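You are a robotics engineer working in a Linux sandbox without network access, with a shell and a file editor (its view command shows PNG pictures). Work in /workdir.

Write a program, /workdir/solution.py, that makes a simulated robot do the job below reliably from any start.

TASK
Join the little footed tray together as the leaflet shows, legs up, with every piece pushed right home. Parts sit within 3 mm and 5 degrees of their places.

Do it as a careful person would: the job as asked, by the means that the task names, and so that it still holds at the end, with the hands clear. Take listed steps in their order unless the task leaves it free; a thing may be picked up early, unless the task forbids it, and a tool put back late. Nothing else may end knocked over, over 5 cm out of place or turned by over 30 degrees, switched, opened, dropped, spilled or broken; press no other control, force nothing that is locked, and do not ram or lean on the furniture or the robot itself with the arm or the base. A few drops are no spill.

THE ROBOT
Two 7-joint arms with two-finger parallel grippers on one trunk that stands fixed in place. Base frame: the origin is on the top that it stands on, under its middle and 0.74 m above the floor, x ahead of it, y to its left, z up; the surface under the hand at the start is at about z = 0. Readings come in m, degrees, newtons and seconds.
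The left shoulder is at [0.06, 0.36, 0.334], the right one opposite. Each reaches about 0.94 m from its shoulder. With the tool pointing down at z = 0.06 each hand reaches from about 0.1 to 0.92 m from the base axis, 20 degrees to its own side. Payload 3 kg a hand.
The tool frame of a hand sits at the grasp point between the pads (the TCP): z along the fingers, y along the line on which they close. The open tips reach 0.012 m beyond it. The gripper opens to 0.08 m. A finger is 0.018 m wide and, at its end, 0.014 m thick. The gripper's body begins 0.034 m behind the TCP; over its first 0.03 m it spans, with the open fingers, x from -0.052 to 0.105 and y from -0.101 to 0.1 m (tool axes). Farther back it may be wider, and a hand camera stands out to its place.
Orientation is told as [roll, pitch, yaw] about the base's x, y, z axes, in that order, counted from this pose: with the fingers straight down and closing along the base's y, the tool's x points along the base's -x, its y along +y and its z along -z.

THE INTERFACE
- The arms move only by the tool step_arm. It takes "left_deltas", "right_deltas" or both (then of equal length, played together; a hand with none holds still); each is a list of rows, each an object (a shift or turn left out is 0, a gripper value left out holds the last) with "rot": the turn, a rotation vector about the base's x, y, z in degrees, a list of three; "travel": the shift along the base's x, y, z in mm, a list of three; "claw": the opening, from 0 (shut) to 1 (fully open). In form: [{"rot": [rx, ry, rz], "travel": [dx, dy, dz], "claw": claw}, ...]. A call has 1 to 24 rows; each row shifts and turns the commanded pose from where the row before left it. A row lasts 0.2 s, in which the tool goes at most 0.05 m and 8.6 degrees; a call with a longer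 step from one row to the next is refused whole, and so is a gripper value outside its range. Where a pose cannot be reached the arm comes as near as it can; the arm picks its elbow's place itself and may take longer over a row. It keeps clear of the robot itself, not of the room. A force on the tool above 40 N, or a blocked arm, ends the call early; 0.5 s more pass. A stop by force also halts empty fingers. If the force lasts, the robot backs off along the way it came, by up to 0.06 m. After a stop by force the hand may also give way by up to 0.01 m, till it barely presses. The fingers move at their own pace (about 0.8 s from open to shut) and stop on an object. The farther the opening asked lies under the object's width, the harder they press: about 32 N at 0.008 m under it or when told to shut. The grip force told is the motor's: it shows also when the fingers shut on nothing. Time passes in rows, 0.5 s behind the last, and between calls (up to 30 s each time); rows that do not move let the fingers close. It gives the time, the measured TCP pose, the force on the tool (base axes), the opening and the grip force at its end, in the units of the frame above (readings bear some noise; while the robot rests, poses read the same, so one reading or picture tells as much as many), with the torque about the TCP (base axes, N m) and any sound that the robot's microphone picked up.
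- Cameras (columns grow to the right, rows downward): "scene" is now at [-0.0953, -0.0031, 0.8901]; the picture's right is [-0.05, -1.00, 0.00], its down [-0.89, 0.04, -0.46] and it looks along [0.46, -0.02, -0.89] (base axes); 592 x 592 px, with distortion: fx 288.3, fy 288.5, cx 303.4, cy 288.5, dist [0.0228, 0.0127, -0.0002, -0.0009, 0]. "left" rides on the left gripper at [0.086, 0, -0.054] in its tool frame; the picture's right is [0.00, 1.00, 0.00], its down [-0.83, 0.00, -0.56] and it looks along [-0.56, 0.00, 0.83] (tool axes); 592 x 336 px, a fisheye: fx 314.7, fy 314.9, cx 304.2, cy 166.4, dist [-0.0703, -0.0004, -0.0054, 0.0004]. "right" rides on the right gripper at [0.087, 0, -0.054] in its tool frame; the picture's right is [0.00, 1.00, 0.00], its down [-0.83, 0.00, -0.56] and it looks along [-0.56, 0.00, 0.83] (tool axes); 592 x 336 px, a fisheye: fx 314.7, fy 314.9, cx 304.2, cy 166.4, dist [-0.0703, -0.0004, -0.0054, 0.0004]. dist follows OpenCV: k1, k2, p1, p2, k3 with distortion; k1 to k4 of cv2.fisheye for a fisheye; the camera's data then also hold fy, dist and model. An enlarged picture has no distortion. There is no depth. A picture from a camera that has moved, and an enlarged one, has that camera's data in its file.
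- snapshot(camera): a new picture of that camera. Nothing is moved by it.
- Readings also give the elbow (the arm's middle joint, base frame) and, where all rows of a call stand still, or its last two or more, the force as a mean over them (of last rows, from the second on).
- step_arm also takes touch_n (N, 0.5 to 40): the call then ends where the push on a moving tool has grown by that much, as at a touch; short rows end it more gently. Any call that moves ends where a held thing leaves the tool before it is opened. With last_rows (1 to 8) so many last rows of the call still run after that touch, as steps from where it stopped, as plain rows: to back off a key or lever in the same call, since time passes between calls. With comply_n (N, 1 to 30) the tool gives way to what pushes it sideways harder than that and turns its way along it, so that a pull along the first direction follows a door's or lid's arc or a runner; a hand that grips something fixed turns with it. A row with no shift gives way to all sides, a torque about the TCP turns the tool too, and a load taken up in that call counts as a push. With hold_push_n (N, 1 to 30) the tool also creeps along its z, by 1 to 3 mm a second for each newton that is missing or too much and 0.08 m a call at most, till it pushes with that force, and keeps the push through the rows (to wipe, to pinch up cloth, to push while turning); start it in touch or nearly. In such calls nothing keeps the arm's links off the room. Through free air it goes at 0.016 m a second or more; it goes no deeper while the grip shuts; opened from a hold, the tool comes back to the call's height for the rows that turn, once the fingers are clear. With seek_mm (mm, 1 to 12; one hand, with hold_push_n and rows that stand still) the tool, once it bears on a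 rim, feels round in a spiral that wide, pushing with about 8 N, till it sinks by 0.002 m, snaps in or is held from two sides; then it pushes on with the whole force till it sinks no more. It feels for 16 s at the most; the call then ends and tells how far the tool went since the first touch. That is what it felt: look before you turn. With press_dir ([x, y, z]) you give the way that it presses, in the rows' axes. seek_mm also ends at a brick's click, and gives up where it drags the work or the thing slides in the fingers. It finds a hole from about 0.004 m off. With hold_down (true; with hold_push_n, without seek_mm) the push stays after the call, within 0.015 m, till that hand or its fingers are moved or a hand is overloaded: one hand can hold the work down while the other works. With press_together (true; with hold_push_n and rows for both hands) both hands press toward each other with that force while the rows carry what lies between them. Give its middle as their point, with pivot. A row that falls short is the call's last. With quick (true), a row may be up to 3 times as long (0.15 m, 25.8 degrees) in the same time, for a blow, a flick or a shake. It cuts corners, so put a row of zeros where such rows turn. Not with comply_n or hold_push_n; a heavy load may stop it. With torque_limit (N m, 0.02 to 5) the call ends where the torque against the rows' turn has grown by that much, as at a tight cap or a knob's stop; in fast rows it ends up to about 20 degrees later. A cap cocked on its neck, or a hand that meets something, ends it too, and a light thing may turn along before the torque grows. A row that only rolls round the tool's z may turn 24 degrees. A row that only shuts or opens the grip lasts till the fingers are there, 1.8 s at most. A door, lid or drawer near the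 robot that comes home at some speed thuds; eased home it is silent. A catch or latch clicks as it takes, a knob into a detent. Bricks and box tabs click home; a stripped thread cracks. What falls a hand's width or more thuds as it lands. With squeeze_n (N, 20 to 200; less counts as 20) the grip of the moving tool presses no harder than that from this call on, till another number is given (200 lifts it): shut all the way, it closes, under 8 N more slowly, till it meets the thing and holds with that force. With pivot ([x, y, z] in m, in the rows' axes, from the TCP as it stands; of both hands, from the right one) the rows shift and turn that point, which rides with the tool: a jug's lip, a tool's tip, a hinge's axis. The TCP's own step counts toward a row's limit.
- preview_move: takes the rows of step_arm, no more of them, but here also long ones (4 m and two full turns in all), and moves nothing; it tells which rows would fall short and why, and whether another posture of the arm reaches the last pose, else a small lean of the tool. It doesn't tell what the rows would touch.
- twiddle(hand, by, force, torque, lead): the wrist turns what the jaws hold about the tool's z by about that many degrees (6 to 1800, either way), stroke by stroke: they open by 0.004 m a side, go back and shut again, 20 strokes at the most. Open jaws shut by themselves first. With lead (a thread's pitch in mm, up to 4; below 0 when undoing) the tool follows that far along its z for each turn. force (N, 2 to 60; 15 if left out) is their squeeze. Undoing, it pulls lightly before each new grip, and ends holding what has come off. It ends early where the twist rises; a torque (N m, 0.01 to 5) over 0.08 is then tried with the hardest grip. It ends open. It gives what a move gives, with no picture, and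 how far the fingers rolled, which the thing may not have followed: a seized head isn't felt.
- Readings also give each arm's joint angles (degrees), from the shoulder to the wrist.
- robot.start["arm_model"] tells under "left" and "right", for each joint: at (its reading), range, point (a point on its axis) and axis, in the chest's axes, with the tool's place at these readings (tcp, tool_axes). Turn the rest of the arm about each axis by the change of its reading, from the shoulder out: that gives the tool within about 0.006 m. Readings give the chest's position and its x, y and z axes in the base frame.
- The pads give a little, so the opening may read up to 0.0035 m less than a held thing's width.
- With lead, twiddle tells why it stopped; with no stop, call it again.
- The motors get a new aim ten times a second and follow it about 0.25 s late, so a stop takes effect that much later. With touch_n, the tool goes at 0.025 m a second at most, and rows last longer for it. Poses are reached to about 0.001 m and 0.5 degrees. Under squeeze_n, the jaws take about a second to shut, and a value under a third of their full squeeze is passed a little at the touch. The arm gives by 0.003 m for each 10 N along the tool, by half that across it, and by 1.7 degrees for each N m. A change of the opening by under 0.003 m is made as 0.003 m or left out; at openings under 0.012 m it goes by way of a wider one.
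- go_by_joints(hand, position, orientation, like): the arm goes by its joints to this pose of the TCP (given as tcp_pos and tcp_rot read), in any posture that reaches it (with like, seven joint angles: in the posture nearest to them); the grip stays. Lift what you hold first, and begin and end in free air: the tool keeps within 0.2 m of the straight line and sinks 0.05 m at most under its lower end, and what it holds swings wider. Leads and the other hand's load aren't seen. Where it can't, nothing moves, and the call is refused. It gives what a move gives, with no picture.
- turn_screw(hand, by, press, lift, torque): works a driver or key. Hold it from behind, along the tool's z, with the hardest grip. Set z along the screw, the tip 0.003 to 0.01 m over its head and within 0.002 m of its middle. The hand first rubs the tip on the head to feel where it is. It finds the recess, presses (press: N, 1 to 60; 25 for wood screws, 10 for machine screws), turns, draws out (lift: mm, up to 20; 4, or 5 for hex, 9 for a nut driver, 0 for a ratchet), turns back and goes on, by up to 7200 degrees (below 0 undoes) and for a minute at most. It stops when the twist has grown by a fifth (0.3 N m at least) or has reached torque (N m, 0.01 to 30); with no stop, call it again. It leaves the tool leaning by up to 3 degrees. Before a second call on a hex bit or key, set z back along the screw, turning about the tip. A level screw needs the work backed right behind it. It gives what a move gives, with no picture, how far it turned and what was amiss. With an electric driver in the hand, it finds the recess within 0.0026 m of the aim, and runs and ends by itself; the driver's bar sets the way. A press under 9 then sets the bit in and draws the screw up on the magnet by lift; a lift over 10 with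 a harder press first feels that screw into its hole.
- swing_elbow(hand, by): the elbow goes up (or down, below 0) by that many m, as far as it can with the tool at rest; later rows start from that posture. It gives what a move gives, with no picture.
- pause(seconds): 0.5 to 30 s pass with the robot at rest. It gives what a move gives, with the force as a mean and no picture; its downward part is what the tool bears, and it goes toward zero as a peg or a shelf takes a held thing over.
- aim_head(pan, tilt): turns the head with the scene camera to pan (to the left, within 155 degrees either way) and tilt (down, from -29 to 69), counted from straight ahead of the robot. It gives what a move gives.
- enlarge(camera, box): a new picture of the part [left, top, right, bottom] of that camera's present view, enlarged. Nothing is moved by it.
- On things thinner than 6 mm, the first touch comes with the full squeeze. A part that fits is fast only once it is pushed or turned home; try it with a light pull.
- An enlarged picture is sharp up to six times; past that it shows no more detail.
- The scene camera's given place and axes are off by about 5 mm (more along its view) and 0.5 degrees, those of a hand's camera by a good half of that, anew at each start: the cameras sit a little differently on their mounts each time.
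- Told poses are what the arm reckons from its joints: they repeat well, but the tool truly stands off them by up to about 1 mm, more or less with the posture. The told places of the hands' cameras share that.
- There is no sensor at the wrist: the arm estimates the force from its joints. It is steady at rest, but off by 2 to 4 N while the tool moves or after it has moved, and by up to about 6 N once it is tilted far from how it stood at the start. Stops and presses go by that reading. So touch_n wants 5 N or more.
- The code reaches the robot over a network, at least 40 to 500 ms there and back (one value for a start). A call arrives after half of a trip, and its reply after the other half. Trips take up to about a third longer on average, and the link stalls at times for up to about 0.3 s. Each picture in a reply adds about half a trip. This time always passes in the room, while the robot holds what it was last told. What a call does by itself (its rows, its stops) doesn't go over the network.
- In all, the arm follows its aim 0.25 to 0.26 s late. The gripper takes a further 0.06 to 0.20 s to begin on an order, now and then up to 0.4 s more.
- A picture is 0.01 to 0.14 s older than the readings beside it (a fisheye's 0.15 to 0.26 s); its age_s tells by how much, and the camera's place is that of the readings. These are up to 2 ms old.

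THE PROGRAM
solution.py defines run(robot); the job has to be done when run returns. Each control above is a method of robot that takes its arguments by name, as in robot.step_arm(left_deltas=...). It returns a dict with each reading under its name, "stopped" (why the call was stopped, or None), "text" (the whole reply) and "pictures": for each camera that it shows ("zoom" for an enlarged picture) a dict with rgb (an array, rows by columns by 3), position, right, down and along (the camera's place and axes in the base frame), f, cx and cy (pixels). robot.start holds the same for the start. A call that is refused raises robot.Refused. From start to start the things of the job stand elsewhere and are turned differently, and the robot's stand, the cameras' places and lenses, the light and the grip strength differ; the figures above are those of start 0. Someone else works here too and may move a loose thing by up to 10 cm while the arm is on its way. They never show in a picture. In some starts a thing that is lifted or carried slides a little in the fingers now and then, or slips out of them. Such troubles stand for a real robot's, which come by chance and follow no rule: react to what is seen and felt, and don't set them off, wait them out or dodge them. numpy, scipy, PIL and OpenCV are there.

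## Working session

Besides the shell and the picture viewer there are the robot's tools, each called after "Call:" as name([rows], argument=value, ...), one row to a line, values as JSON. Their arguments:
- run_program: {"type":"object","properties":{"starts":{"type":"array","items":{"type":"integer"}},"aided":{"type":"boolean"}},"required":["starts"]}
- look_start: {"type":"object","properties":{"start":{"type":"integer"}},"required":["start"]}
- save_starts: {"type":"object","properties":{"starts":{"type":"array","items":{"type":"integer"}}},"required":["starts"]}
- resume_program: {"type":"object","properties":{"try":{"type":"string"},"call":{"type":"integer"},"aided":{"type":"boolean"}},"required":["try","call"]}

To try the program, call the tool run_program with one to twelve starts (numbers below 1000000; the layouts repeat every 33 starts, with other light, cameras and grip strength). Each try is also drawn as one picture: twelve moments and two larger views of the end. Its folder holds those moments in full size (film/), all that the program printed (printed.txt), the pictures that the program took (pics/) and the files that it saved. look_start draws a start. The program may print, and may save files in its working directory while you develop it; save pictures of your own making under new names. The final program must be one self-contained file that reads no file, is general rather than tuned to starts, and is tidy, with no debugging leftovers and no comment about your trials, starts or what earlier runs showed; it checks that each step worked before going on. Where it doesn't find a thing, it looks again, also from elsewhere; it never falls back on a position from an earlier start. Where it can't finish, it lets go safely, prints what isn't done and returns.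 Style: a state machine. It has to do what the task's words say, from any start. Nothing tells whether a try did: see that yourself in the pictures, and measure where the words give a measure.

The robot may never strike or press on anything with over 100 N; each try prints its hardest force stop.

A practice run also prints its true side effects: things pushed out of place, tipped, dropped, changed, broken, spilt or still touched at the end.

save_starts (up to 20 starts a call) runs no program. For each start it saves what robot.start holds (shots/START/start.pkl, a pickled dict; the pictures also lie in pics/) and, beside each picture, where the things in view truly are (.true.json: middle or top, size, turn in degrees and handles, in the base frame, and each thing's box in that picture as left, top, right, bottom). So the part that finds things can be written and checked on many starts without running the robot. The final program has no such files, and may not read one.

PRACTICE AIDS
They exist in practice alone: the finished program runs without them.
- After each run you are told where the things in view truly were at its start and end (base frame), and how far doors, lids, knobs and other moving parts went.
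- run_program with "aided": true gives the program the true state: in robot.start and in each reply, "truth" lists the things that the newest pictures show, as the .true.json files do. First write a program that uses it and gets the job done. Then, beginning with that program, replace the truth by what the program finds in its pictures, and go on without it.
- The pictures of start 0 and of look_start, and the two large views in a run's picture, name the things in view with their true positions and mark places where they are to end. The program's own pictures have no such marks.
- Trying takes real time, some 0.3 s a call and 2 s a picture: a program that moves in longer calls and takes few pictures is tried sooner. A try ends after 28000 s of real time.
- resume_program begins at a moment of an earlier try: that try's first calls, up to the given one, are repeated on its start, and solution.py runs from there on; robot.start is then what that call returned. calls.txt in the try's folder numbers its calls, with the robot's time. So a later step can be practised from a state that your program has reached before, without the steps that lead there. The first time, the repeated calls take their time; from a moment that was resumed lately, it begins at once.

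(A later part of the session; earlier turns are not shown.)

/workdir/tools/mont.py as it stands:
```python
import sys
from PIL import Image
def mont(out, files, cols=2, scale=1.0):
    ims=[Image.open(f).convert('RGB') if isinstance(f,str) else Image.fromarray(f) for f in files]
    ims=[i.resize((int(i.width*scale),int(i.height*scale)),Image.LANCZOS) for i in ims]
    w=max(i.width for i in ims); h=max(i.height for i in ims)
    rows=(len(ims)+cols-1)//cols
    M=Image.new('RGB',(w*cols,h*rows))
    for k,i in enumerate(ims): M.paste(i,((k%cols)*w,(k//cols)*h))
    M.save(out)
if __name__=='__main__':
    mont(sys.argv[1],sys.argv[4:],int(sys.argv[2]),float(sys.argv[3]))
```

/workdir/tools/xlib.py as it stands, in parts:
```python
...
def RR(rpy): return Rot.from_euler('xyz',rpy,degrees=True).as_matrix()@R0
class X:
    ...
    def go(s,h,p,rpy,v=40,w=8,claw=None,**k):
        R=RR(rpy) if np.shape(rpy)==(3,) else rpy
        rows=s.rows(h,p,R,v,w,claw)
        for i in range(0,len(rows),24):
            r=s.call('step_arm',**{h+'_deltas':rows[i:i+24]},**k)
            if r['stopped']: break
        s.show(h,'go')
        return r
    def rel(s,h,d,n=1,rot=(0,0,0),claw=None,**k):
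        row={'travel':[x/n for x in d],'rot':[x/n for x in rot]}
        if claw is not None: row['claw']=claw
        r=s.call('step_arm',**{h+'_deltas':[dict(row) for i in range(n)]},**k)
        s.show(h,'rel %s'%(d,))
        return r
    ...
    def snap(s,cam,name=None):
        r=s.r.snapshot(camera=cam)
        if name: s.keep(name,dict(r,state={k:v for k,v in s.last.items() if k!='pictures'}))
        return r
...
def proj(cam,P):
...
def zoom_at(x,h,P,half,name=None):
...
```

Call:
run_program(starts=[0], aided=true)

```text
start 0: the program ran to its end; ended at 38 s after 25 calls; force stops 0; side effects: sb leg2 is still touched; picture: runs/006_start0/film.png
truly, at the start (base frame, m): footed tray panel middle [0.533, -0.062, 0.01], turned 89.0 degrees; square leg middle [0.578, -0.252, 0.07], turned 91.0 degrees; square leg middle [0.549, 0.153, 0.07], turned 84.0 degrees; square leg middle [0.582, -0.452, 0.07], turned 91.0 degrees; square leg middle [0.572, 0.352, 0.07], turned 84.0 degrees; long apron middle [0.633, -0.352, 0.028], turned 91.0 degrees; short apron middle [0.69, -0.351, 0.028], turned 91.0 degrees; long stretcher middle [0.523, -0.353, 0.022], turned 91.0 degrees; foot runner middle [0.41, -0.354, 0.007], turned -96.0 degrees; long apron middle [0.613, 0.247, 0.028], turned 84.0 degrees; short apron middle [0.67, 0.241, 0.028], turned 84.0 degrees; long stretcher middle [0.504, 0.259, 0.022], turned 84.0 degrees; foot runner middle [0.415, 0.306, 0.014], turned 78.0 degrees; second footed tray board middle [0.559, 0.253, 0.009], turned 84.0 degrees; first footed tray board middle [0.578, -0.352, 0.009], turned 91.0 degrees; footed tray leaflet middle [0.192, 0.046, 0.133], turned 95.0 degrees
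truly, at the end (base frame, m): footed tray panel middle [0.533, -0.062, 0.01], turned 89.0 degrees; square leg middle [0.578, -0.252, 0.07], turned 91.0 degrees; square leg middle [0.549, 0.153, 0.07], turned 84.0 degrees; square leg middle [0.55, -0.051, 0.219], turned 0.0 degrees; square leg middle [0.572, 0.352, 0.07], turned 84.0 degrees; long apron middle [0.633, -0.352, 0.028], turned 91.0 degrees; short apron middle [0.69, -0.351, 0.028], turned 91.0 degrees; long stretcher middle [0.523, -0.353, 0.022], turned 91.0 degrees; foot runner middle [0.41, -0.354, 0.007], turned -96.0 degrees; long apron middle [0.613, 0.247, 0.028], turned 84.0 degrees; short apron middle [0.67, 0.241, 0.028], turned 84.0 degrees; long stretcher middle [0.504, 0.259, 0.022], turned 84.0 degrees; foot runner middle [0.415, 0.306, 0.014], turned 78.0 degrees; second footed tray board middle [0.559, 0.253, 0.009], turned 84.0 degrees; footed tray leaflet middle [0.192, 0.046, 0.133], turned 95.0 degrees; first footed tray board middle [0.578, -0.352, 0.009], turned 91.0 degrees
go l t 2.2 [0.4496, 0.3503, 0.3299] [-0.1, -0.1, 0.0] F [-0.1, 1.5, 0.4] T [-0.18, -0.27, -0.19] gap 0.08 0.1  
go r t 4.0 [0.5194, -0.4202, 0.2202] [0.1, 0.0, -0.1] F [0.5, -0.6, -1.5] T [-0.31, 0.01, 0.28] gap 0.08 0.1  
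go r t 5.5 [0.5007, -0.4199, 0.0992] [0.0, 0.0, -0.1] F [0.9, -1.7, 0.7] T [-0.03, 0.02, 0.17] gap 0.08 0.0  
go r t 7.2 [0.4997, -0.4197, 0.2006] [0.0, 0.0, -0.1] F [0.6, -1.5, -4.7] T [-0.05, -0.13, -0.04] gap 0.08 0.2  
go r t 8.6 [0.5827, -0.4526, 0.1998] [0.1, 0.1, -0.1] F [-0.5, -2.5, -1.5] T [0.04, -0.02, 0.12] gap 0.08 0.1  
go r t 13.8 [0.5816, -0.4519, 0.1004] [0.0, 0.0, 0.4] F [0.2, -1.4, 0.0] T [-0.19, -0.04, 0.01] gap 0.08 0.1  
rel [0, 0, 0] r t 15.7 [0.5815, -0.4519, 0.1005] [0.0, 0.0, 0.5] F [0.2, -1.4, 0.2] T [-0.22, -0.04, 0.02] gap 0.0159 31.7  ['left_mean force: [-0.35, 2.27, 0.68]', 'right_mean force: [0.24, -1.39, 0.08]']
rel [0, 0, 20] r t 17.8 [0.5812, -0.452, 0.1202] [0.0, 0.0, 0.5] F [-2.1, -1.1, -1.4] T [0.0, -0.2, -0.09] gap 0.0159 31.9  
rel [0, 0, 80] r t 19.4 [0.5805, -0.4519, 0.2] [0.0, 0.0, 0.4] F [1.3, -1.7, -0.9] T [-0.06, 0.01, -0.08] gap 0.0159 31.7  
go r t 22.7 [0.5507, -0.0494, 0.2497] [-0.2, 0.0, 0.2] F [0.8, -2.5, -2.3] T [0.08, -0.11, 0.04] gap 0.0159 32.2  
go l t 25.9 [0.5504, 0.1998, 0.2006] [0.0, 0.2, -90.1] F [-0.4, 0.8, 0.5] T [-0.17, -0.33, -0.03] gap 0.08 0.1  
go l t 27.4 [0.5495, 0.0592, 0.2008] [-0.2, -30.2, -90.0] F [-1.7, 0.7, 0.3] T [-0.21, -0.15, -0.02] gap 0.08 0.1  
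go r t 28.8 [0.5503, -0.0501, 0.2504] [-0.1, 0.0, -0.2] F [-0.2, -1.0, -1.1] T [-0.13, -0.12, -0.05] gap 0.0159 31.9  
go r t 31.1 [0.5503, -0.0499, 0.2499] [-0.1, 0.0, 45.1] F [0.1, -1.9, -1.8] T [-0.05, -0.08, 0.17] gap 0.0159 31.6  
go r t 34.7 [0.5501, -0.0498, 0.2502] [-0.1, 0.0, -44.5] F [-0.9, -3.8, -1.5] T [0.25, -0.32, -0.11] gap 0.0159 31.8  
go r t 38.0 [0.55, -0.0505, 0.2495] [0.1, -0.1, -90.1] F [0.4, -1.2, -3.8] T [-0.15, -0.06, -0.11] gap 0.0159 31.7
```

```bash
cd /workdir; ls runs/006_start0/ runs/006_start0/pics | tr '\n' ' '; cat > tools/pk.py <<'E'
import sys,pickle
sys.path.insert(0,'/workdir/tools')
from mont import mont
def pic(f):
    d=pickle.load(open(f,'rb'))
    return list(d['pictures'].values())[0]
if __name__=='__main__':
    mont(sys.argv[1],[pic(f)['rgb'] for f in sys.argv[4:]],int(sys.argv[2]),float(sys.argv[3]))
E
cd runs/006_start0; python3 ../../tools/pk.py ../../view/a.png 3 0.8 a.pkl b.pkl f0.pkl f1.pkl f2.pkl f3.pkl
```

```text
runs/006_start0/: a.pkl b.pkl c.pkl calls.txt d.pkl e.pkl f0.pkl f1.pkl f2.pkl f3.pkl film film.png pics printed.txt solution.py  runs/006_start0/pics: 000_left.json 000_left.png 000_right.json 000_right.png 000_scene.json 000_scene.png 005_zoom.json 005_zoom.png 008_zoom.json 008_zoom.png 012_right.json 012_right.png 016_right.json 016_right.png 021_left.json 021_left.png 023_zoom.json 023_zoom.png 026_zoom.json 026_zoom.png 028_zoom.json 028_zoom.png 031_zoom.json 031_zoom.png 
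```

View /workdir/view/a.png

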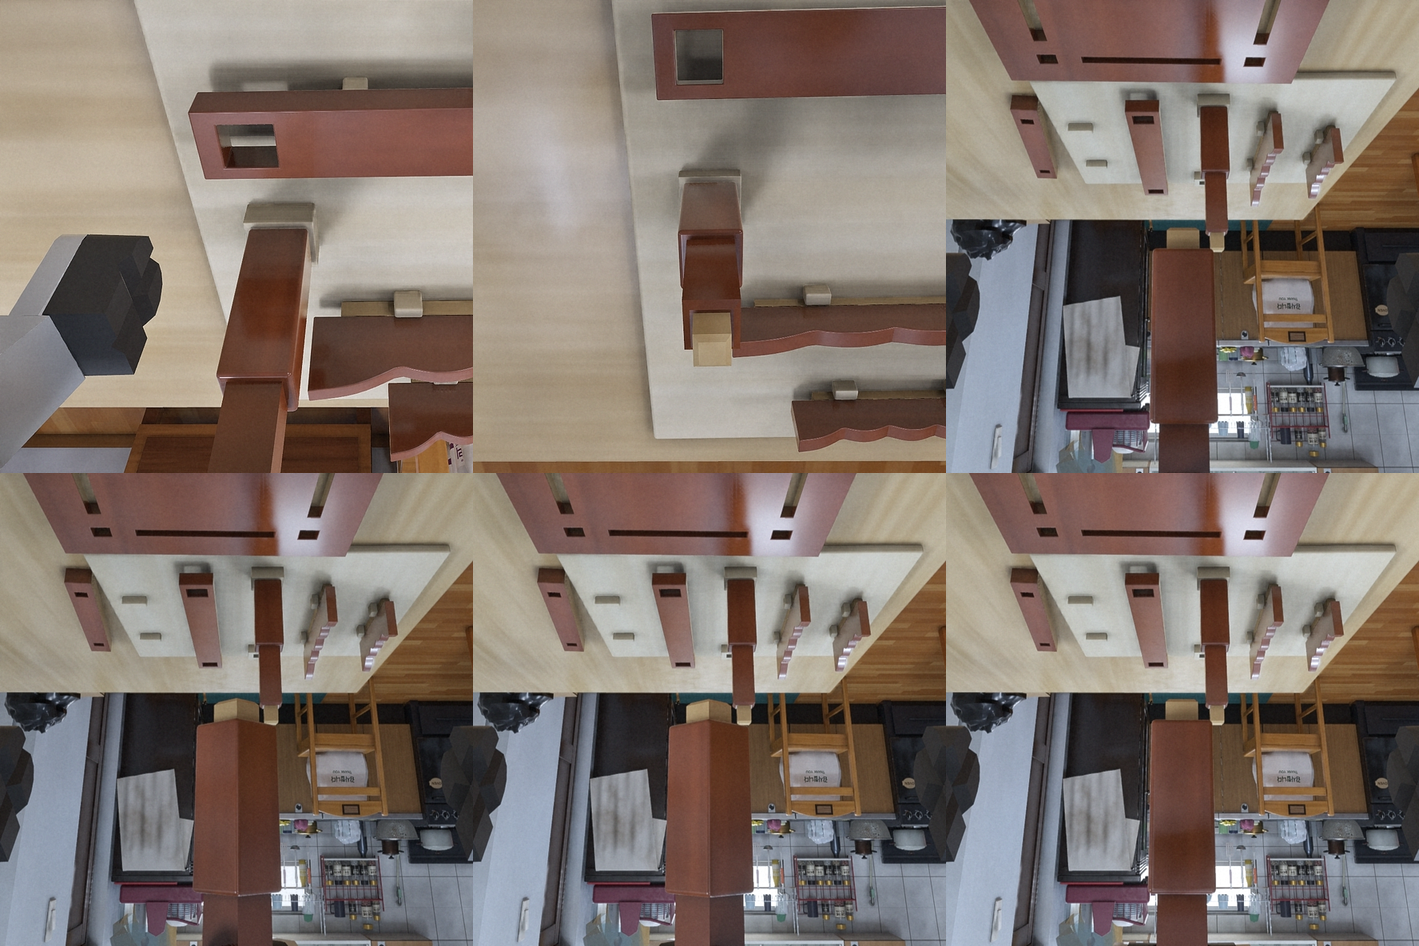

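```bash
cd /workdir; cat >> tools/xlib.py <<'E'
def view(x,h,P,yaw,dist,pitch=0,half=160,name=None,roll=0):
    """put the camera at dist from P, looking at it"""
    R=Rot.from_euler('z',yaw,degrees=True).as_matrix()@RR([roll,pitch,0])
    along=R@np.array([-0.5626,0,0.8267]); c=np.array(P)-along*dist
    x.go(h,c-R@np.array([0.086,0,-0.054]),R)
    return zoom_at(x,h,P,half,name)
E
cat > exp.py <<'E'
def run(robot):
    x=X(robot)
    h='right'
    x.go('left',[0.40,0.45,0.40],[0,0,0])
    P=np.array([0.533,-0.062,0.02])
    k=0
    for yaw,d,pitch in [(0,0.36,0),(0,0.36,30),(45,0.36,0),(90,0.36,0),(90,0.36,30),(130,0.36,10),(45,0.36,20),(-45,0.36,0),(-80,0.36,10)]:
        view(x,h,P,yaw,d,pitch,160,'p%d'%k); k+=1
    k=0
    for Q in ([0.465,-0.16,0.02],[0.60,0.04,0.02]):
        for yaw,d,pitch in [(0,0.2,30),(60,0.22,10)]:
            view(x,h,Q,yaw,d,pitch,70,'q%d'%k); k+=1
    x.go(h,[0.55,-0.2,0.3],[0,0,0])
    B=np.array([0.56,-0.352,0.02]); k=0
    for yaw,d,pitch in [(0,0.40,0),(0,0.40,30),(45,0.40,0),(90,0.40,0),(-45,0.40,0),(0,0.4,-25)]:
        view(x,h,B,yaw,d,pitch,160,'b%d'%k); k+=1
    k=0
    for Q in ([0.41,-0.42,0.014],[0.523,-0.45,0.027]):
        for yaw,d,pitch in [(0,0.2,30),(0,0.24,0)]:
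            view(x,h,Q,yaw,d,pitch,50,'r%d'%k); k+=1
    # hold the long apron up and view it with the other hand
    x.go(h,[0.633,-0.352,0.25],[0,0,0])
    x.go(h,[0.633,-0.352,0.20],[0,0,91],claw=0.4)
    x.go(h,[0.633,-0.352,0.06],[0,0,91])
    x.go(h,[0.633,-0.352,0.036],[0,0,91],v=10)
    x.snap(h,'g0')
    x.rel(h,[0,0,0],claw=0)
    x.snap(h,'g1')
    x.rel(h,[0,0,20],n=5)
    x.rel(h,[0,0,160],n=6)
    x.snap(h,'g2')
    x.go(h,[0.55,-0.15,0.25],[0,0,90])
    x.go(h,[0.55,-0.10,0.25],[0,0,0])
    x.go(h,[0.55,-0.10,0.25],[0,0,0])
    x.go('left',[0.55,0.25,0.30],[0,0,-90])
    view(x,'left',[0.55,-0.10,0.235],-90,0.26,-50,150,'h0')
    zoom_at(x,'left',[0.47,-0.10,0.23],50,'h1')
    x.go(h,[0.55,-0.10,0.25],[0,0,-90])
    zoom_at(x,'left',[0.55,-0.01,0.23],50,'h2')
E
cat tools/xlib.py exp.py > solution.py
```

```text
(no output)
```

Call:
run_program(starts=[0])

```text
start 0: the program ran to its end; ended at 97 s after 67 calls; force stops 0; side effects: sb long0 is still touched; picture: runs/007_start0/film.png
truly, at the start (base frame, m): footed tray panel middle [0.533, -0.062, 0.01], turned 89.0 degrees; square leg middle [0.578, -0.252, 0.07], turned 91.0 degrees; square leg middle [0.549, 0.153, 0.07], turned 84.0 degrees; square leg middle [0.582, -0.452, 0.07], turned 91.0 degrees; square leg middle [0.572, 0.352, 0.07], turned 84.0 degrees; long apron middle [0.633, -0.352, 0.028], turned 91.0 degrees; short apron middle [0.69, -0.351, 0.028], turned 91.0 degrees; long stretcher middle [0.523, -0.353, 0.022], turned 91.0 degrees; foot runner middle [0.41, -0.354, 0.007], turned -96.0 degrees; long apron middle [0.613, 0.247, 0.028], turned 84.0 degrees; short apron middle [0.67, 0.241, 0.028], turned 84.0 degrees; long stretcher middle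 [0.504, 0.259, 0.022], turned 84.0 degrees; foot runner middle [0.415, 0.306, 0.014], turned 78.0 degrees; second footed tray board middle [0.559, 0.253, 0.009], turned 84.0 degrees; first footed tray board middle [0.578, -0.352, 0.009], turned 91.0 degrees; footed tray leaflet middle [0.192, 0.046, 0.133], turned 95.0 degrees
truly, at the end (base frame, m): footed tray panel middle [0.533, -0.062, 0.01], turned 89.0 degrees; square leg middle [0.578, -0.252, 0.07], turned 91.0 degrees; square leg middle [0.549, 0.153, 0.07], turned 84.0 degrees; square leg middle [0.582, -0.452, 0.07], turned 91.0 degrees; square leg middle [0.572, 0.352, 0.07], turned 84.0 degrees; long apron middle [0.55, -0.1, 0.242], turned -90.0 degrees; short apron middle [0.69, -0.351, 0.028], turned 91.0 degrees; long stretcher middle [0.523, -0.353, 0.022], turned 91.0 degrees; foot runner middle [0.41, -0.354, 0.007], turned -96.0 degrees; long apron middle [0.613, 0.247, 0.028], turned 84.0 degrees; short apron middle [0.67, 0.241, 0.028], turned 84.0 degrees; long stretcher middle [0.504, 0.259, 0.022], turned 84.0 degrees; foot runner middle [0.415, 0.306, 0.014], turned 78.0 degrees; second footed tray board middle [0.559, 0.253, 0.009], turned 84.0 degrees; first footed tray board middle [0.578, -0.352, 0.009], turned 91.0 degrees; footed tray leaflet middle [0.192, 0.046, 0.133], turned 95.0 degrees
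1, -0.09] gap 0.08 0.0  
go r t 57.1 [0.3608, -0.3218, 0.2373] [2.2, -17.4, -14.5] F [-1.2, -0.7, -1.8] T [-0.2, -0.27, 0.01] gap 0.08 0.1  ["right hand out of reach, approached as far as the arm can: row 5 (row 5: the arm would meet the robot's body; short by 0.003 m and 1.0 degrees)"]
go r t 58.4 [0.363, -0.3234, 0.2345] [1.9, -16.1, -13.8] F [-0.7, -2.3, -0.1] T [-0.06, -0.29, 0.01] gap 0.08 0.2  ["right hand out of reach, approached as far as the arm can: row 1 (row 1: the arm would meet the robot's body; short by 0.02 m and 6.0 degrees)"]
go r t 60.6 [0.3606, -0.4196, 0.1576] [0.3, 0.1, 0.4] F [0.2, -0.7, -1.5] T [-0.06, -0.01, 0.09] gap 0.08 0.0  
go r t 62.8 [0.5557, -0.4511, 0.1366] [-0.6, 30.0, -0.2] F [0.4, -1.8, -1.5] T [-0.09, -0.04, -0.07] gap 0.08 0.0  
go r t 65.5 [0.4741, -0.4496, 0.1726] [0.1, 0.0, 0.0] F [0.5, -1.7, -0.3] T [0.03, -0.03, 0.11] gap 0.08 0.1  
go r t 68.5 [0.6333, -0.352, 0.2497] [0.2, 0.0, 0.0] F [-1.9, 0.0, -2.5] T [-0.18, -0.19, 0.13] gap 0.08 0.0  
go r t 71.7 [0.6322, -0.3524, 0.2001] [-0.1, 0.2, 91.0] F [1.4, -1.1, -1.8] T [-0.13, 0.21, 0.27] gap 0.0316 0.0  
go r t 73.4 [0.6333, -0.352, 0.0596] [0.0, -0.3, 90.8] F [0.3, -2.6, -1.3] T [0.11, 0.12, 0.01] gap 0.0316 0.0  
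go r t 74.7 [0.6335, -0.3522, 0.0363] [0.1, 0.2, 90.8] F [0.2, -0.8, 1.0] T [-0.16, 0.01, 0.02] gap 0.0316 0.0  
rel [0, 0, 0] r t 76.4 [0.6335, -0.3521, 0.0364] [0.1, 0.2, 90.8] F [0.4, -0.7, 1.1] T [-0.18, 0.01, 0.02] gap 0.0073 31.8  ['left_mean force: [-1.43, 0.52, -0.79]', 'right_mean force: [0.3, -0.73, 1.07]']
rel [0, 0, 20] r t 78.5 [0.6334, -0.3524, 0.0565] [0.1, 0.2, 90.8] F [-0.2, -1.3, -3.5] T [-0.03, -0.04, -0.11] gap 0.0073 32.0  
rel [0, 0, 160] r t 80.5 [0.6331, -0.3527, 0.2165] [0.1, 0.2, 90.8] F [-0.6, -0.4, -3.1] T [-0.26, -0.33, -0.07] gap 0.0073 31.6  
go r t 83.0 [0.5503, -0.1488, 0.2503] [-0.1, -0.3, 90.2] F [0.3, -0.9, -3.0] T [0.0, -0.17, -0.01] gap 0.0073 31.7  
go r t 86.2 [0.5505, -0.1002, 0.2507] [0.2, 0.0, 0.3] F [-0.1, -1.7, -1.2] T [-0.09, -0.24, -0.03] gap 0.0073 32.0  
go r t 87.2 [0.5494, -0.1003, 0.2491] [0.2, 0.0, -0.1] F [-0.2, -1.4, -0.9] T [-0.05, -0.23, 0.02] gap 0.0073 32.0  
go l t 90.3 [0.5501, 0.2494, 0.3] [-0.1, -0.1, -90.2] F [-2.2, 1.9, 0.2] T [-0.22, -0.14, -0.23] gap 0.08 0.1  
go l t 92.5 [0.5504, 0.0632, 0.293] [-0.3, -50.0, -89.6] F [-1.8, 0.1, 1.7] T [0.06, -0.23, 0.02] gap 0.08 0.1  
go r t 96.3 [0.55, -0.0999, 0.2504] [-0.1, 0.4, -90.1] F [0.6, -1.5, -1.1] T [-0.05, -0.07, 0.02] gap 0.0073 32.1
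```

```bash
cd /workdir/runs/007_start0; grep -n "reach\|stop\|blocked" printed.txt | cut -c1-330; python3 ../../tools/pk.py ../../view/a.png 3 0.8 p1.pkl q0.pkl h0.pkl h1.pkl h2.pkl g1.pkl
```

```text
21:go r t 57.1 [0.3608, -0.3218, 0.2373] [2.2, -17.4, -14.5] F [-1.2, -0.7, -1.8] T [-0.2, -0.27, 0.01] gap 0.08 0.1  ["right hand out of reach, approached as far as the arm can: row 5 (row 5: the arm would meet the robot's body; short by 0.003 m and 1.0 degrees)"]
22:go r t 58.4 [0.363, -0.3234, 0.2345] [1.9, -16.1, -13.8] F [-0.7, -2.3, -0.1] T [-0.06, -0.29, 0.01] gap 0.08 0.2  ["right hand out of reach, approached as far as the arm can: row 1 (row 1: the arm would meet the robot's body; short by 0.02 m and 6.0 degrees)"]
```

View /workdir/view/a.png

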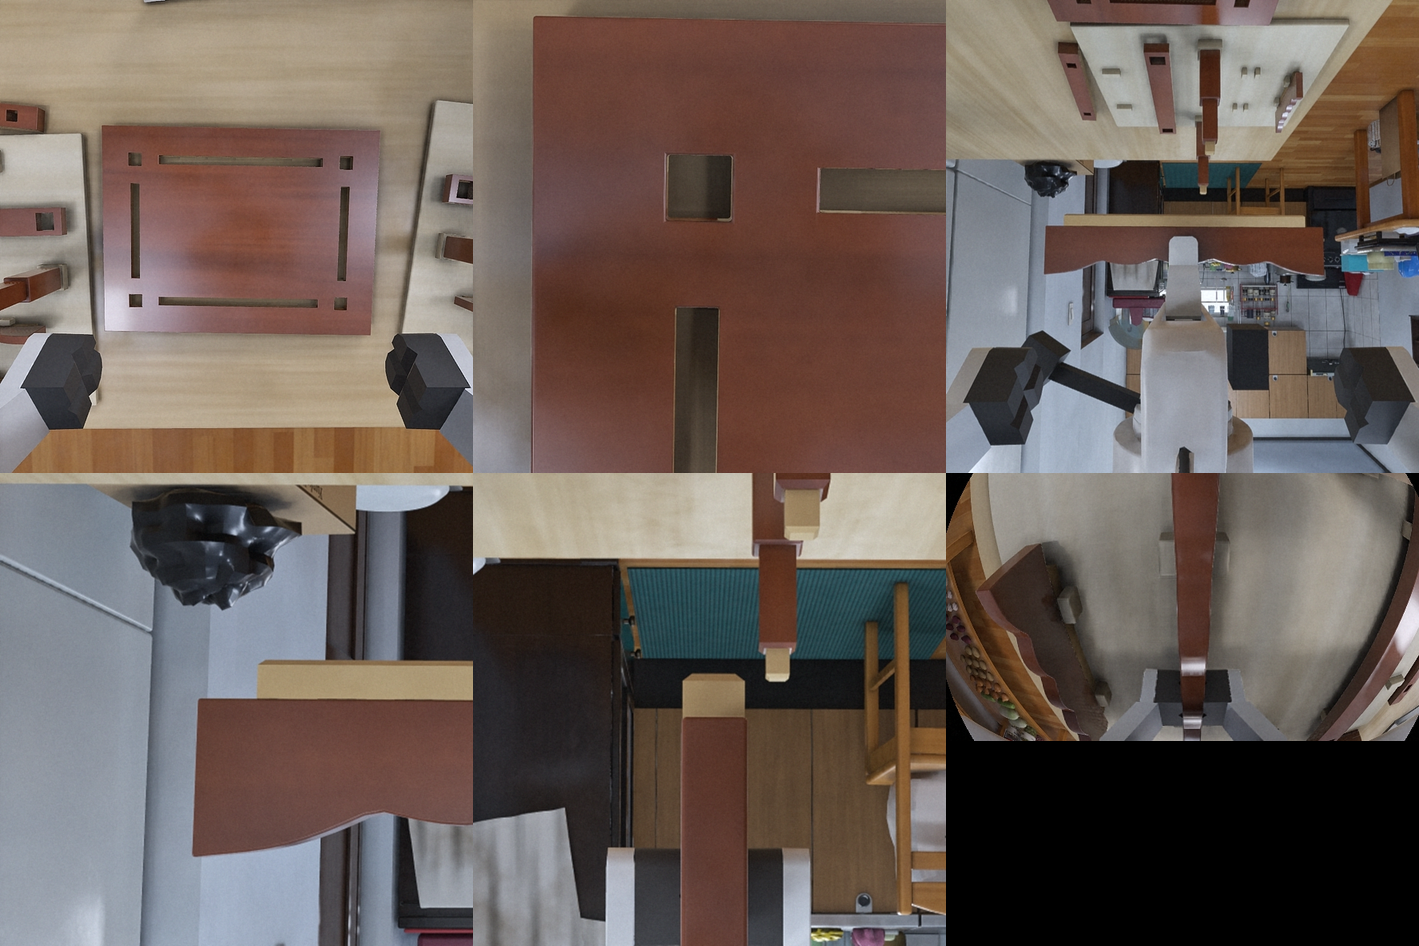

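```bash
cd /workdir; python3 -c "
import pickle,sys,numpy as np,cv2
sys.path.insert(0,'tools')
from mont import mont
ims=[]
for s in [2,3,5,8,10,14,15,17,20,21,23,24,27,30,32,33]:
    d=pickle.load(open(f'shots/{s}/start.pkl','rb'))
    p=d['pictures']['scene']; im=p['rgb']
    from xlib import proj
    u,v=proj(p,[0.42,0.05,0])[0].astype(int)
    c=im[max(0,v-95):v+95,max(0,u-175):u+175].copy()
    cv2.putText(c,str(s),(3,15),0,0.6,(255,255,0),2)
    ims.append(c)
mont('view/a.png',ims,4,1.0)
"
```

```text
(no output)
```

View /workdir/view/a.png

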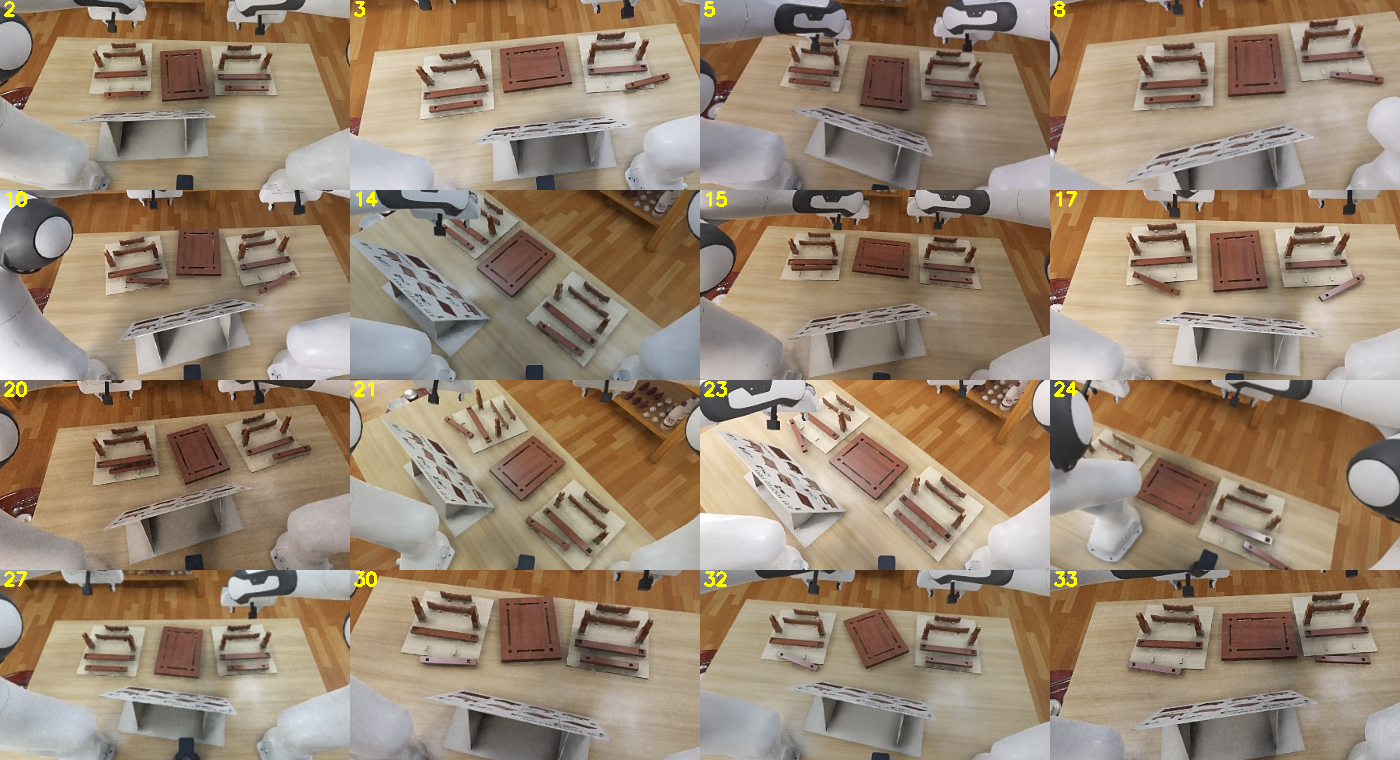

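```bash
cd /workdir; python3 -c "
import pickle,sys,numpy as np,cv2
sys.path.insert(0,'tools')
from mont import mont
from pk import pic
ims=[]
L=[pic('runs/007_start0/%s.pkl'%n)['rgb'] for n in ['b1','r1']]+[pickle.load(open('shots/%d/start.pkl'%s,'rb'))['pictures']['right']['rgb'][:, 100:500] for s in (20,24)]
L=[L[0],L[1],cv2.resize(np.vstack(L[2:]),None,fx=0.88,fy=0.88)]
for im in L: ims.append(im)
for im in L:
    f=np.log(im.astype(np.float32)+12)
    m=f[...,0]+f[...,2]*0.6-1.6*f[...,1]
    ims.append(np.clip(128+m*300,0,255).astype(np.uint8))
mont('view/a.png',ims,3,0.8)
"
```

```text
(no output)
```

View /workdir/view/a.png

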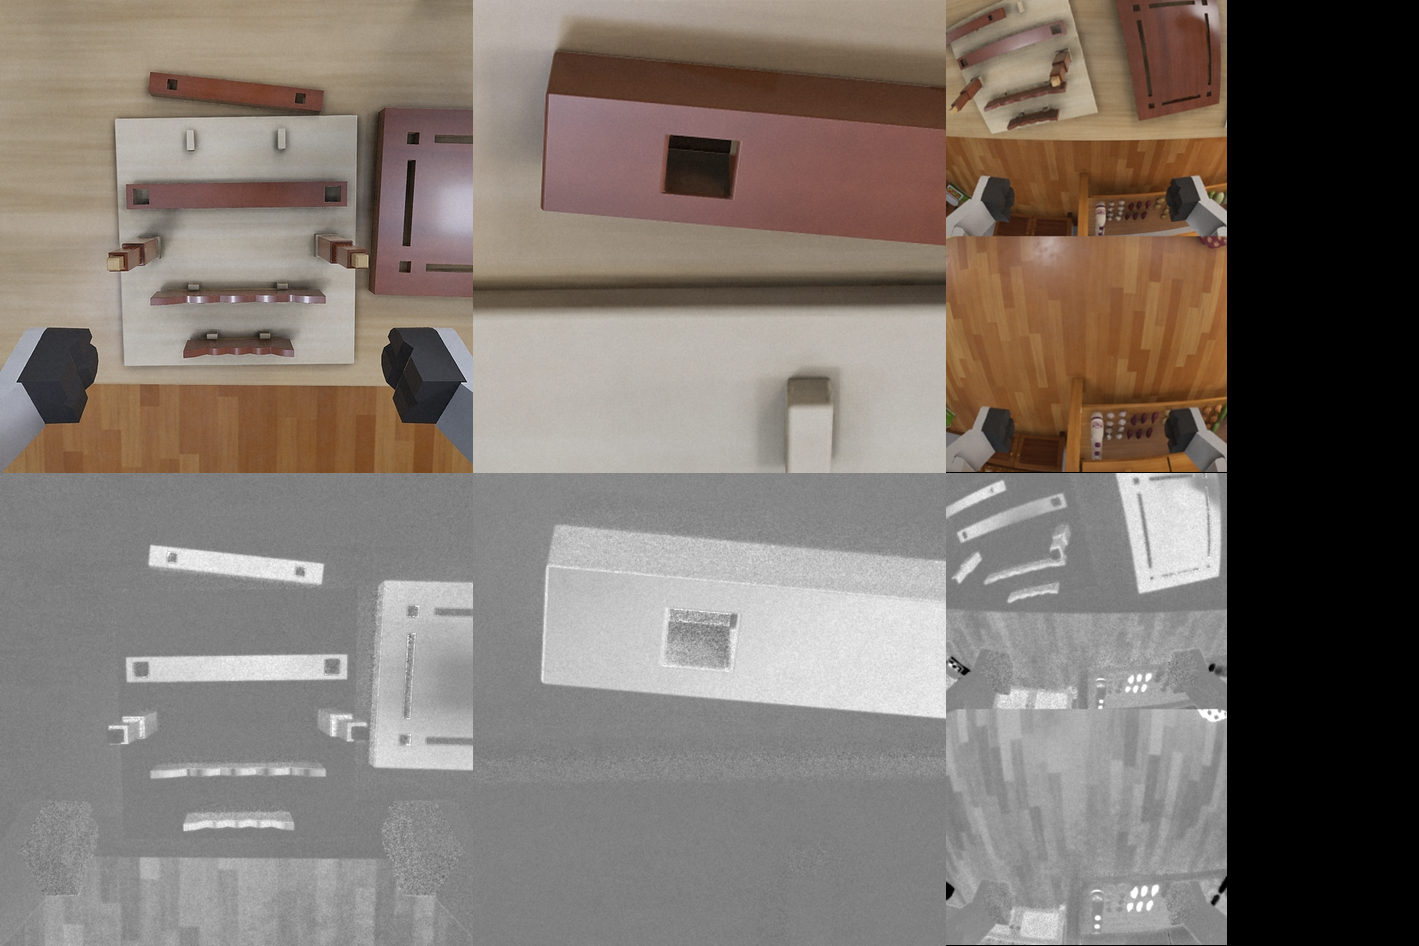

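```bash
cd /workdir; cat > tools/meas.py <<'E'
import numpy as np, cv2, pickle, sys
from scipy.spatial.transform import Rotation as Rot
from scipy.optimize import least_squares
sys.path.insert(0,'/workdir/tools')
from pk import pic
from mont import mont
class V:
    def __init__(s,f):
        c=pic(f); s.c=c; s.p=np.array(c['position']); A=np.array([c['right'],c['down'],c['along']]); u,_,vt=np.linalg.svd(A); s.A=u@vt
        im=c['rgb'].astype(np.float32); l=np.log(im+12)
        s.F=np.dstack([np.sqrt(im.mean(2))/8,(l[...,0]+0.6*l[...,2]-1.6*l[...,1])])
    def cam(s,cal):
        return s.p+s.A.T@cal[:3]*1e-3, Rot.from_rotvec(cal[3:6]*1e-3).as_matrix()@s.A
    def proj(s,P,cal):
        p,A=s.cam(cal); Q=(P-p)@A.T; f=s.c['f']*(1+(cal[6]*1e-3 if len(cal)>6 else 0))
        return np.c_[f*Q[:,0]/Q[:,2]+s.c['cx'],f*Q[:,1]/Q[:,2]+s.c['cy']]
def search(v,u,t,L,w=(1,1)):
    n=np.c_[-t[:,1],t[:,0]]; s=np.arange(-L-1,L+1.01,0.5); k=np.arange(-3,3.1,1)
    G=(u[:,None,None]+n[:,None,None]*s[None,:,None,None]+t[:,None,None]*k[None,None,:,None]).astype(np.float32)
    I=cv2.remap(v.F,G[...,0].reshape(len(u),-1),G[...,1].reshape(len(u),-1),cv2.INTER_LINEAR,borderMode=cv2.BORDER_REPLICATE).reshape(len(u),len(s),len(k),2).mean(2)
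    D=I[:,4:]-I[:,:-4]; M=np.sqrt((D**2*np.array(w)).sum(2)); ss=s[2:-2]
    i=np.clip((M*np.exp(-0.5*(ss/(L*0.8))**2)).argmax(1),1,len(ss)-2); r=np.arange(len(u))
    for _ in range(2):
        i=np.clip(i+(M[r,i+1]>M[r,i])*1-((M[r,i-1]>M[r,i])&(M[r,i+1]<=M[r,i]))*1,1,len(ss)-2)
    a,b,c=M[r,i-1],M[r,i],M[r,i+1]; d=np.clip(0.5*(a-c)/np.minimum(a-2*b+c,-1e-9),-1,1)
    return u+n*(ss[i]+d*0.5)[:,None],n,b
def rect(cx,cy,hx,hy,z):
    c=np.array([[cx-hx,cy-hy,z],[cx+hx,cy-hy,z],[cx+hx,cy+hy,z],[cx-hx,cy+hy,z]])
    return [(c[i],c[(i+1)%4]) for i in range(4)]
def run(views,segs,par,sig,sched=(14,8,4,3,2),ns=12,vs=0.3,draw=None,ok=None):
    """segs(par dict)->list of (a,b) world mm"""
    names=list(par); x0=np.array([par[k] for k in names],float); sg=np.array([sig.get(k,50) for k in names],float)
    x=np.r_[x0,np.zeros(6*len(views))]; tt=np.linspace(0.15,0.85,ns)
    def pts(x):
        p=dict(zip(names,x)); S=np.array(segs(p))*1e-3
        return (S[:,None,0]*(1-tt)[None,:,None]+S[:,None,1]*tt[None,:,None]).reshape(-1,3),np.repeat(S[:,1]-S[:,0],ns,0),np.array([p[k] for k in ('cx','cy','cz','rx','ry','rz','df')])
    def calv(cal,x,i): return cal+np.r_[x[len(names)+6*i:len(names)+6*i+6],0]
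    for L in sched:
        P,T,cal=pts(x); obs=[]
        for i,v in enumerate(views):
            c=calv(cal,x,i); u=v.proj(P,c); t=v.proj(P+T*1e-3,c)-u; t/=np.linalg.norm(t,axis=1)[:,None]
            m=(u>6).all(1)&(u<585).all(1)
            if ok: m&=np.repeat(ok(dict(zip(names,x)),v),ns)
            m=np.where(m)[0]
            q,n,b=search(v,u[m],t[m],L*max(1,v.c['f']/900) if L>4 else L); g=b>0.08; obs.append((m[g],q[g],n[g]))
        def res(x):
            P,T,cal=pts(x); r=[((v.proj(P[m],calv(cal,x,i))-q)*n).sum(1) for i,(v,(m,q,n)) in enumerate(zip(views,obs))]
            r=np.concatenate(r); s=max(0.4,L/4); r=np.sign(r)*s*np.sqrt(np.log1p((r/s)**2))
            return np.r_[r/1.0,(x[:len(names)]-x0)/sg,x[len(names):]/np.tile([vs]*3+[vs*3]*3,len(views))]
        o=least_squares(res,x,max_nfev=8); x=o.x
    n=sum(len(o_[0]) for o_ in obs); print('n',n,'med',np.median(abs(o.fun[:n])).round(3))
    print({k:round(float(a),2) for k,a in zip(names,x)})
    print(x[len(names):].reshape(-1,6).round(2))
    if draw:
        P,T,cal=pts(x); ims=[]
        for i in draw:
            im=views[i].c['rgb'].copy()
            for u in views[i].proj(P,calv(cal,x,i)): cv2.circle(im,tuple(int(round(a*16)) for a in np.clip(u,-999,9999)),12,(0,255,0),-1,cv2.LINE_AA,4)
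            ims.append(im)
        mont('/workdir/view/a.png',ims,2,1)
    return dict(zip(names,x))
def place(S,p):
    R=Rot.from_euler('xyz',[p.get('roll',0),p.get('pitch',0),p['yaw']],degrees=True).as_matrix()
    return np.array(S)@R.T+[p['x'],p['y'],p['z']]
CAL=dict(cx=0,cy=0,cz=0,rx=0,ry=0,rz=0,df=0)
E
cat > m1.py <<'E'
import sys; sys.path.insert(0,'tools')
from meas import *
views=[V('runs/007_start0/%s.pkl'%n) for n in ['p%d'%i for i in range(9)]+['q0','q1','q2','q3']]
def segs(p):
    S=rect(0,0,p['L']/2,p['W']/2,0)
    for a in (-1,1):
        S+=rect(0,a*p['sy'],p['sl']/2,p['sw']/2,0)+rect(a*p['sx'],0,p['sw']/2,p['ss']/2,0)
        for b in (-1,1): S+=rect(a*p['hx'],b*p['hy'],p['h']/2,p['h']/2,0)
    return place(S,p)
par=dict(CAL,x=533,y=-62,z=20,yaw=89,roll=0,pitch=0,L=270,W=204,sy=70,sx=103,sl=160,ss=94,sw=9,hx=103,hy=70,h=13)
run(views,segs,par,dict(cx=3,cy=3,cz=3,rx=6,ry=6,rz=6,df=1),ns=6,draw=[2,9])
E
time python3 m1.py
```

```text
n 2121 med 0.142
{'cx': -1.4, 'cy': 4.23, 'cz': 5.22, 'rx': 7.93, 'ry': -0.58, 'rz': 0.77, 'df': 0.4, 'x': 534.16, 'y': -62.01, 'z': 19.07, 'yaw': 88.8, 'roll': -0.02, 'pitch': -0.0, 'L': 270.01, 'W': 203.91, 'sy': 70.09, 'sx': 103.18, 'sl': 160.12, 'ss': 94.07, 'sw': 8.61, 'hx': 103.12, 'hy': 70.06, 'h': 12.78}
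[[-0.11 -0.09 -0.05 -0.25  0.68 -0.08]
 [ 0.07 -0.05  0.36 -0.23 -0.24  0.18]
 [-0.09  0.01  0.12 -0.09  0.13  0.25]
 [ 0.06  0.09  0.07  0.35 -0.75  0.79]
 [ 0.05 -0.22  0.02 -0.83 -0.09 -0.88]
 [ 0.06  0.07 -0.05  0.4  -0.18  0.47]
 [-0.12 -0.11  0.12 -0.29  0.6  -1.4 ]
 [ 0.    0.03 -0.19  0.26  0.32 -0.7 ]
 [-0.06  0.09 -0.24  0.48 -0.24  1.38]
 [ 0.12 -0.    0.13 -0.01 -0.2   0.02]
 [-0.09 -0.03 -0.1  -0.08  0.14  0.03]
 [ 0.18  0.12 -0.08  0.21 -0.3  -0.13]
 [-0.07  0.12 -0.06  0.25  0.11  0.08]]
real	0m3.383s
user	0m5.723s
sys	0m0.131s
```

```bash
cd /workdir; cat > m2.py <<'E'
import sys; sys.path.insert(0,'tools')
from meas import *
CR=dict(cx=-1.4,cy=4.23,cz=5.22,rx=7.93,ry=-0.58,rz=0.77,df=0); FIX={k:0.05 for k in CR}
D='runs/007_start0/%s.pkl'
def bar(p):
    S=rect(0,0,p['L']/2,p['W']/2,0)
    for a in (-1,1): S+=rect(a*p['hx'],0,p['h']/2,p['hw']/2,0)
    return place(S,p)
print('stretcher'); run([V(D%n) for n in ['b0','b1','b2','b3','b4','b5','r2','r3']],bar,dict(CR,x=524,y=-353,z=26,yaw=91,L=238,W=27,hx=103,h=18,hw=18),FIX,sched=(6,4,3,2),ns=10)
print('runner'); run([V(D%n) for n in ['b0','b1','b2','b3','b4','b5','r0','r1']],bar,dict(CR,x=411,y=-354,z=13,yaw=84,L=190,W=22,hx=70,h=11,hw=11),FIX,sched=(6,4,3,2),ns=10)
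def board(p): return place(rect(0,0,p['L']/2,p['W']/2,0),p)
print('board'); run([V(D%n) for n in ['b0','b1','b2','b3','b4','b5']],board,dict(CR,x=579,y=-352,z=7,yaw=91,L=270,W=285),FIX,sched=(6,4,3,2),ns=20)
def leg(p):
    S=rect(0,0,p['a']/2,p['a']/2,p['za'])+rect(0,0,p['b']/2,p['b']/2,p['zb'])+rect(0,0,p['c']/2,p['c']/2,p['zc'])
    for sx in (-1,1):
        for sy in (-1,1):
            S+=[([sx*p['a']/2,sy*p['a']/2,20],[sx*p['a']/2,sy*p['a']/2,p['za']]),([sx*p['b']/2,sy*p['b']/2,p['za']],[sx*p['b']/2,sy*p['b']/2,p['zb']]),([sx*p['c']/2,sy*p['c']/2,p['zb']],[sx*p['c']/2,sy*p['c']/2,p['zc']])]
    return place(S,p)
def okleg(p,v):
    R=Rot.from_euler('z',p['yaw'],degrees=True).as_matrix(); c=(v.p*1e3-[p['x'],p['y'],0])@R
    f=[c[1]<-11,c[0]>11,c[1]>11,c[0]<-11]
    o=f+f+[True]*4
    for sx in (-1,1):
        for sy in (-1,1): o+=[c[0]*sx>11 or c[1]*sy>11]*3
    return np.array(o)
print('leg'); run([V(D%n) for n in ['b0','b1','b2','b3','b4','b5']]+[V('runs/006_start0/%s.pkl'%n) for n in 'ab'],leg,dict(CR,x=583,y=-452,z=0,yaw=91,a=22,b=17,c=10,za=77,zb=118,zc=129),dict(FIX,z=0.001),sched=(6,4,3,2),ns=8,ok=okleg,draw=[6,7])
E
python3 m2.py | grep -v '^ *\[' | sed "s/'c[xyz]'[^,]*, //g; s/'r[xyz]'[^,]*, //g"
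```

```text
stretcher
n 826 med 0.135
{'df': -0.0, 'x': 524.14, 'y': -353.42, 'z': 25.89, 'yaw': 91.06, 'L': 238.22, 'W': 26.81, 'hx': 103.2, 'h': 17.03, 'hw': 17.16}
runner
n 833 med 0.108
{'df': -0.0, 'x': 411.59, 'y': -354.51, 'z': 13.34, 'yaw': 84.18, 'L': 189.75, 'W': 21.85, 'hx': 70.02, 'h': 10.97, 'hw': 11.01}
board
n 439 med 0.124
{'df': 0.0, 'x': 579.52, 'y': -352.42, 'z': 5.58, 'yaw': 91.01, 'L': 270.35, 'W': 285.28}
leg
n 887 med 0.214
{'df': 0.0, 'x': 582.94, 'y': -452.5, 'z': -0.0, 'yaw': 91.46, 'a': 21.3, 'b': 16.07, 'c': 10.16, 'za': 73.2, 'zb': 120.64, 'zc': 128.25}
```

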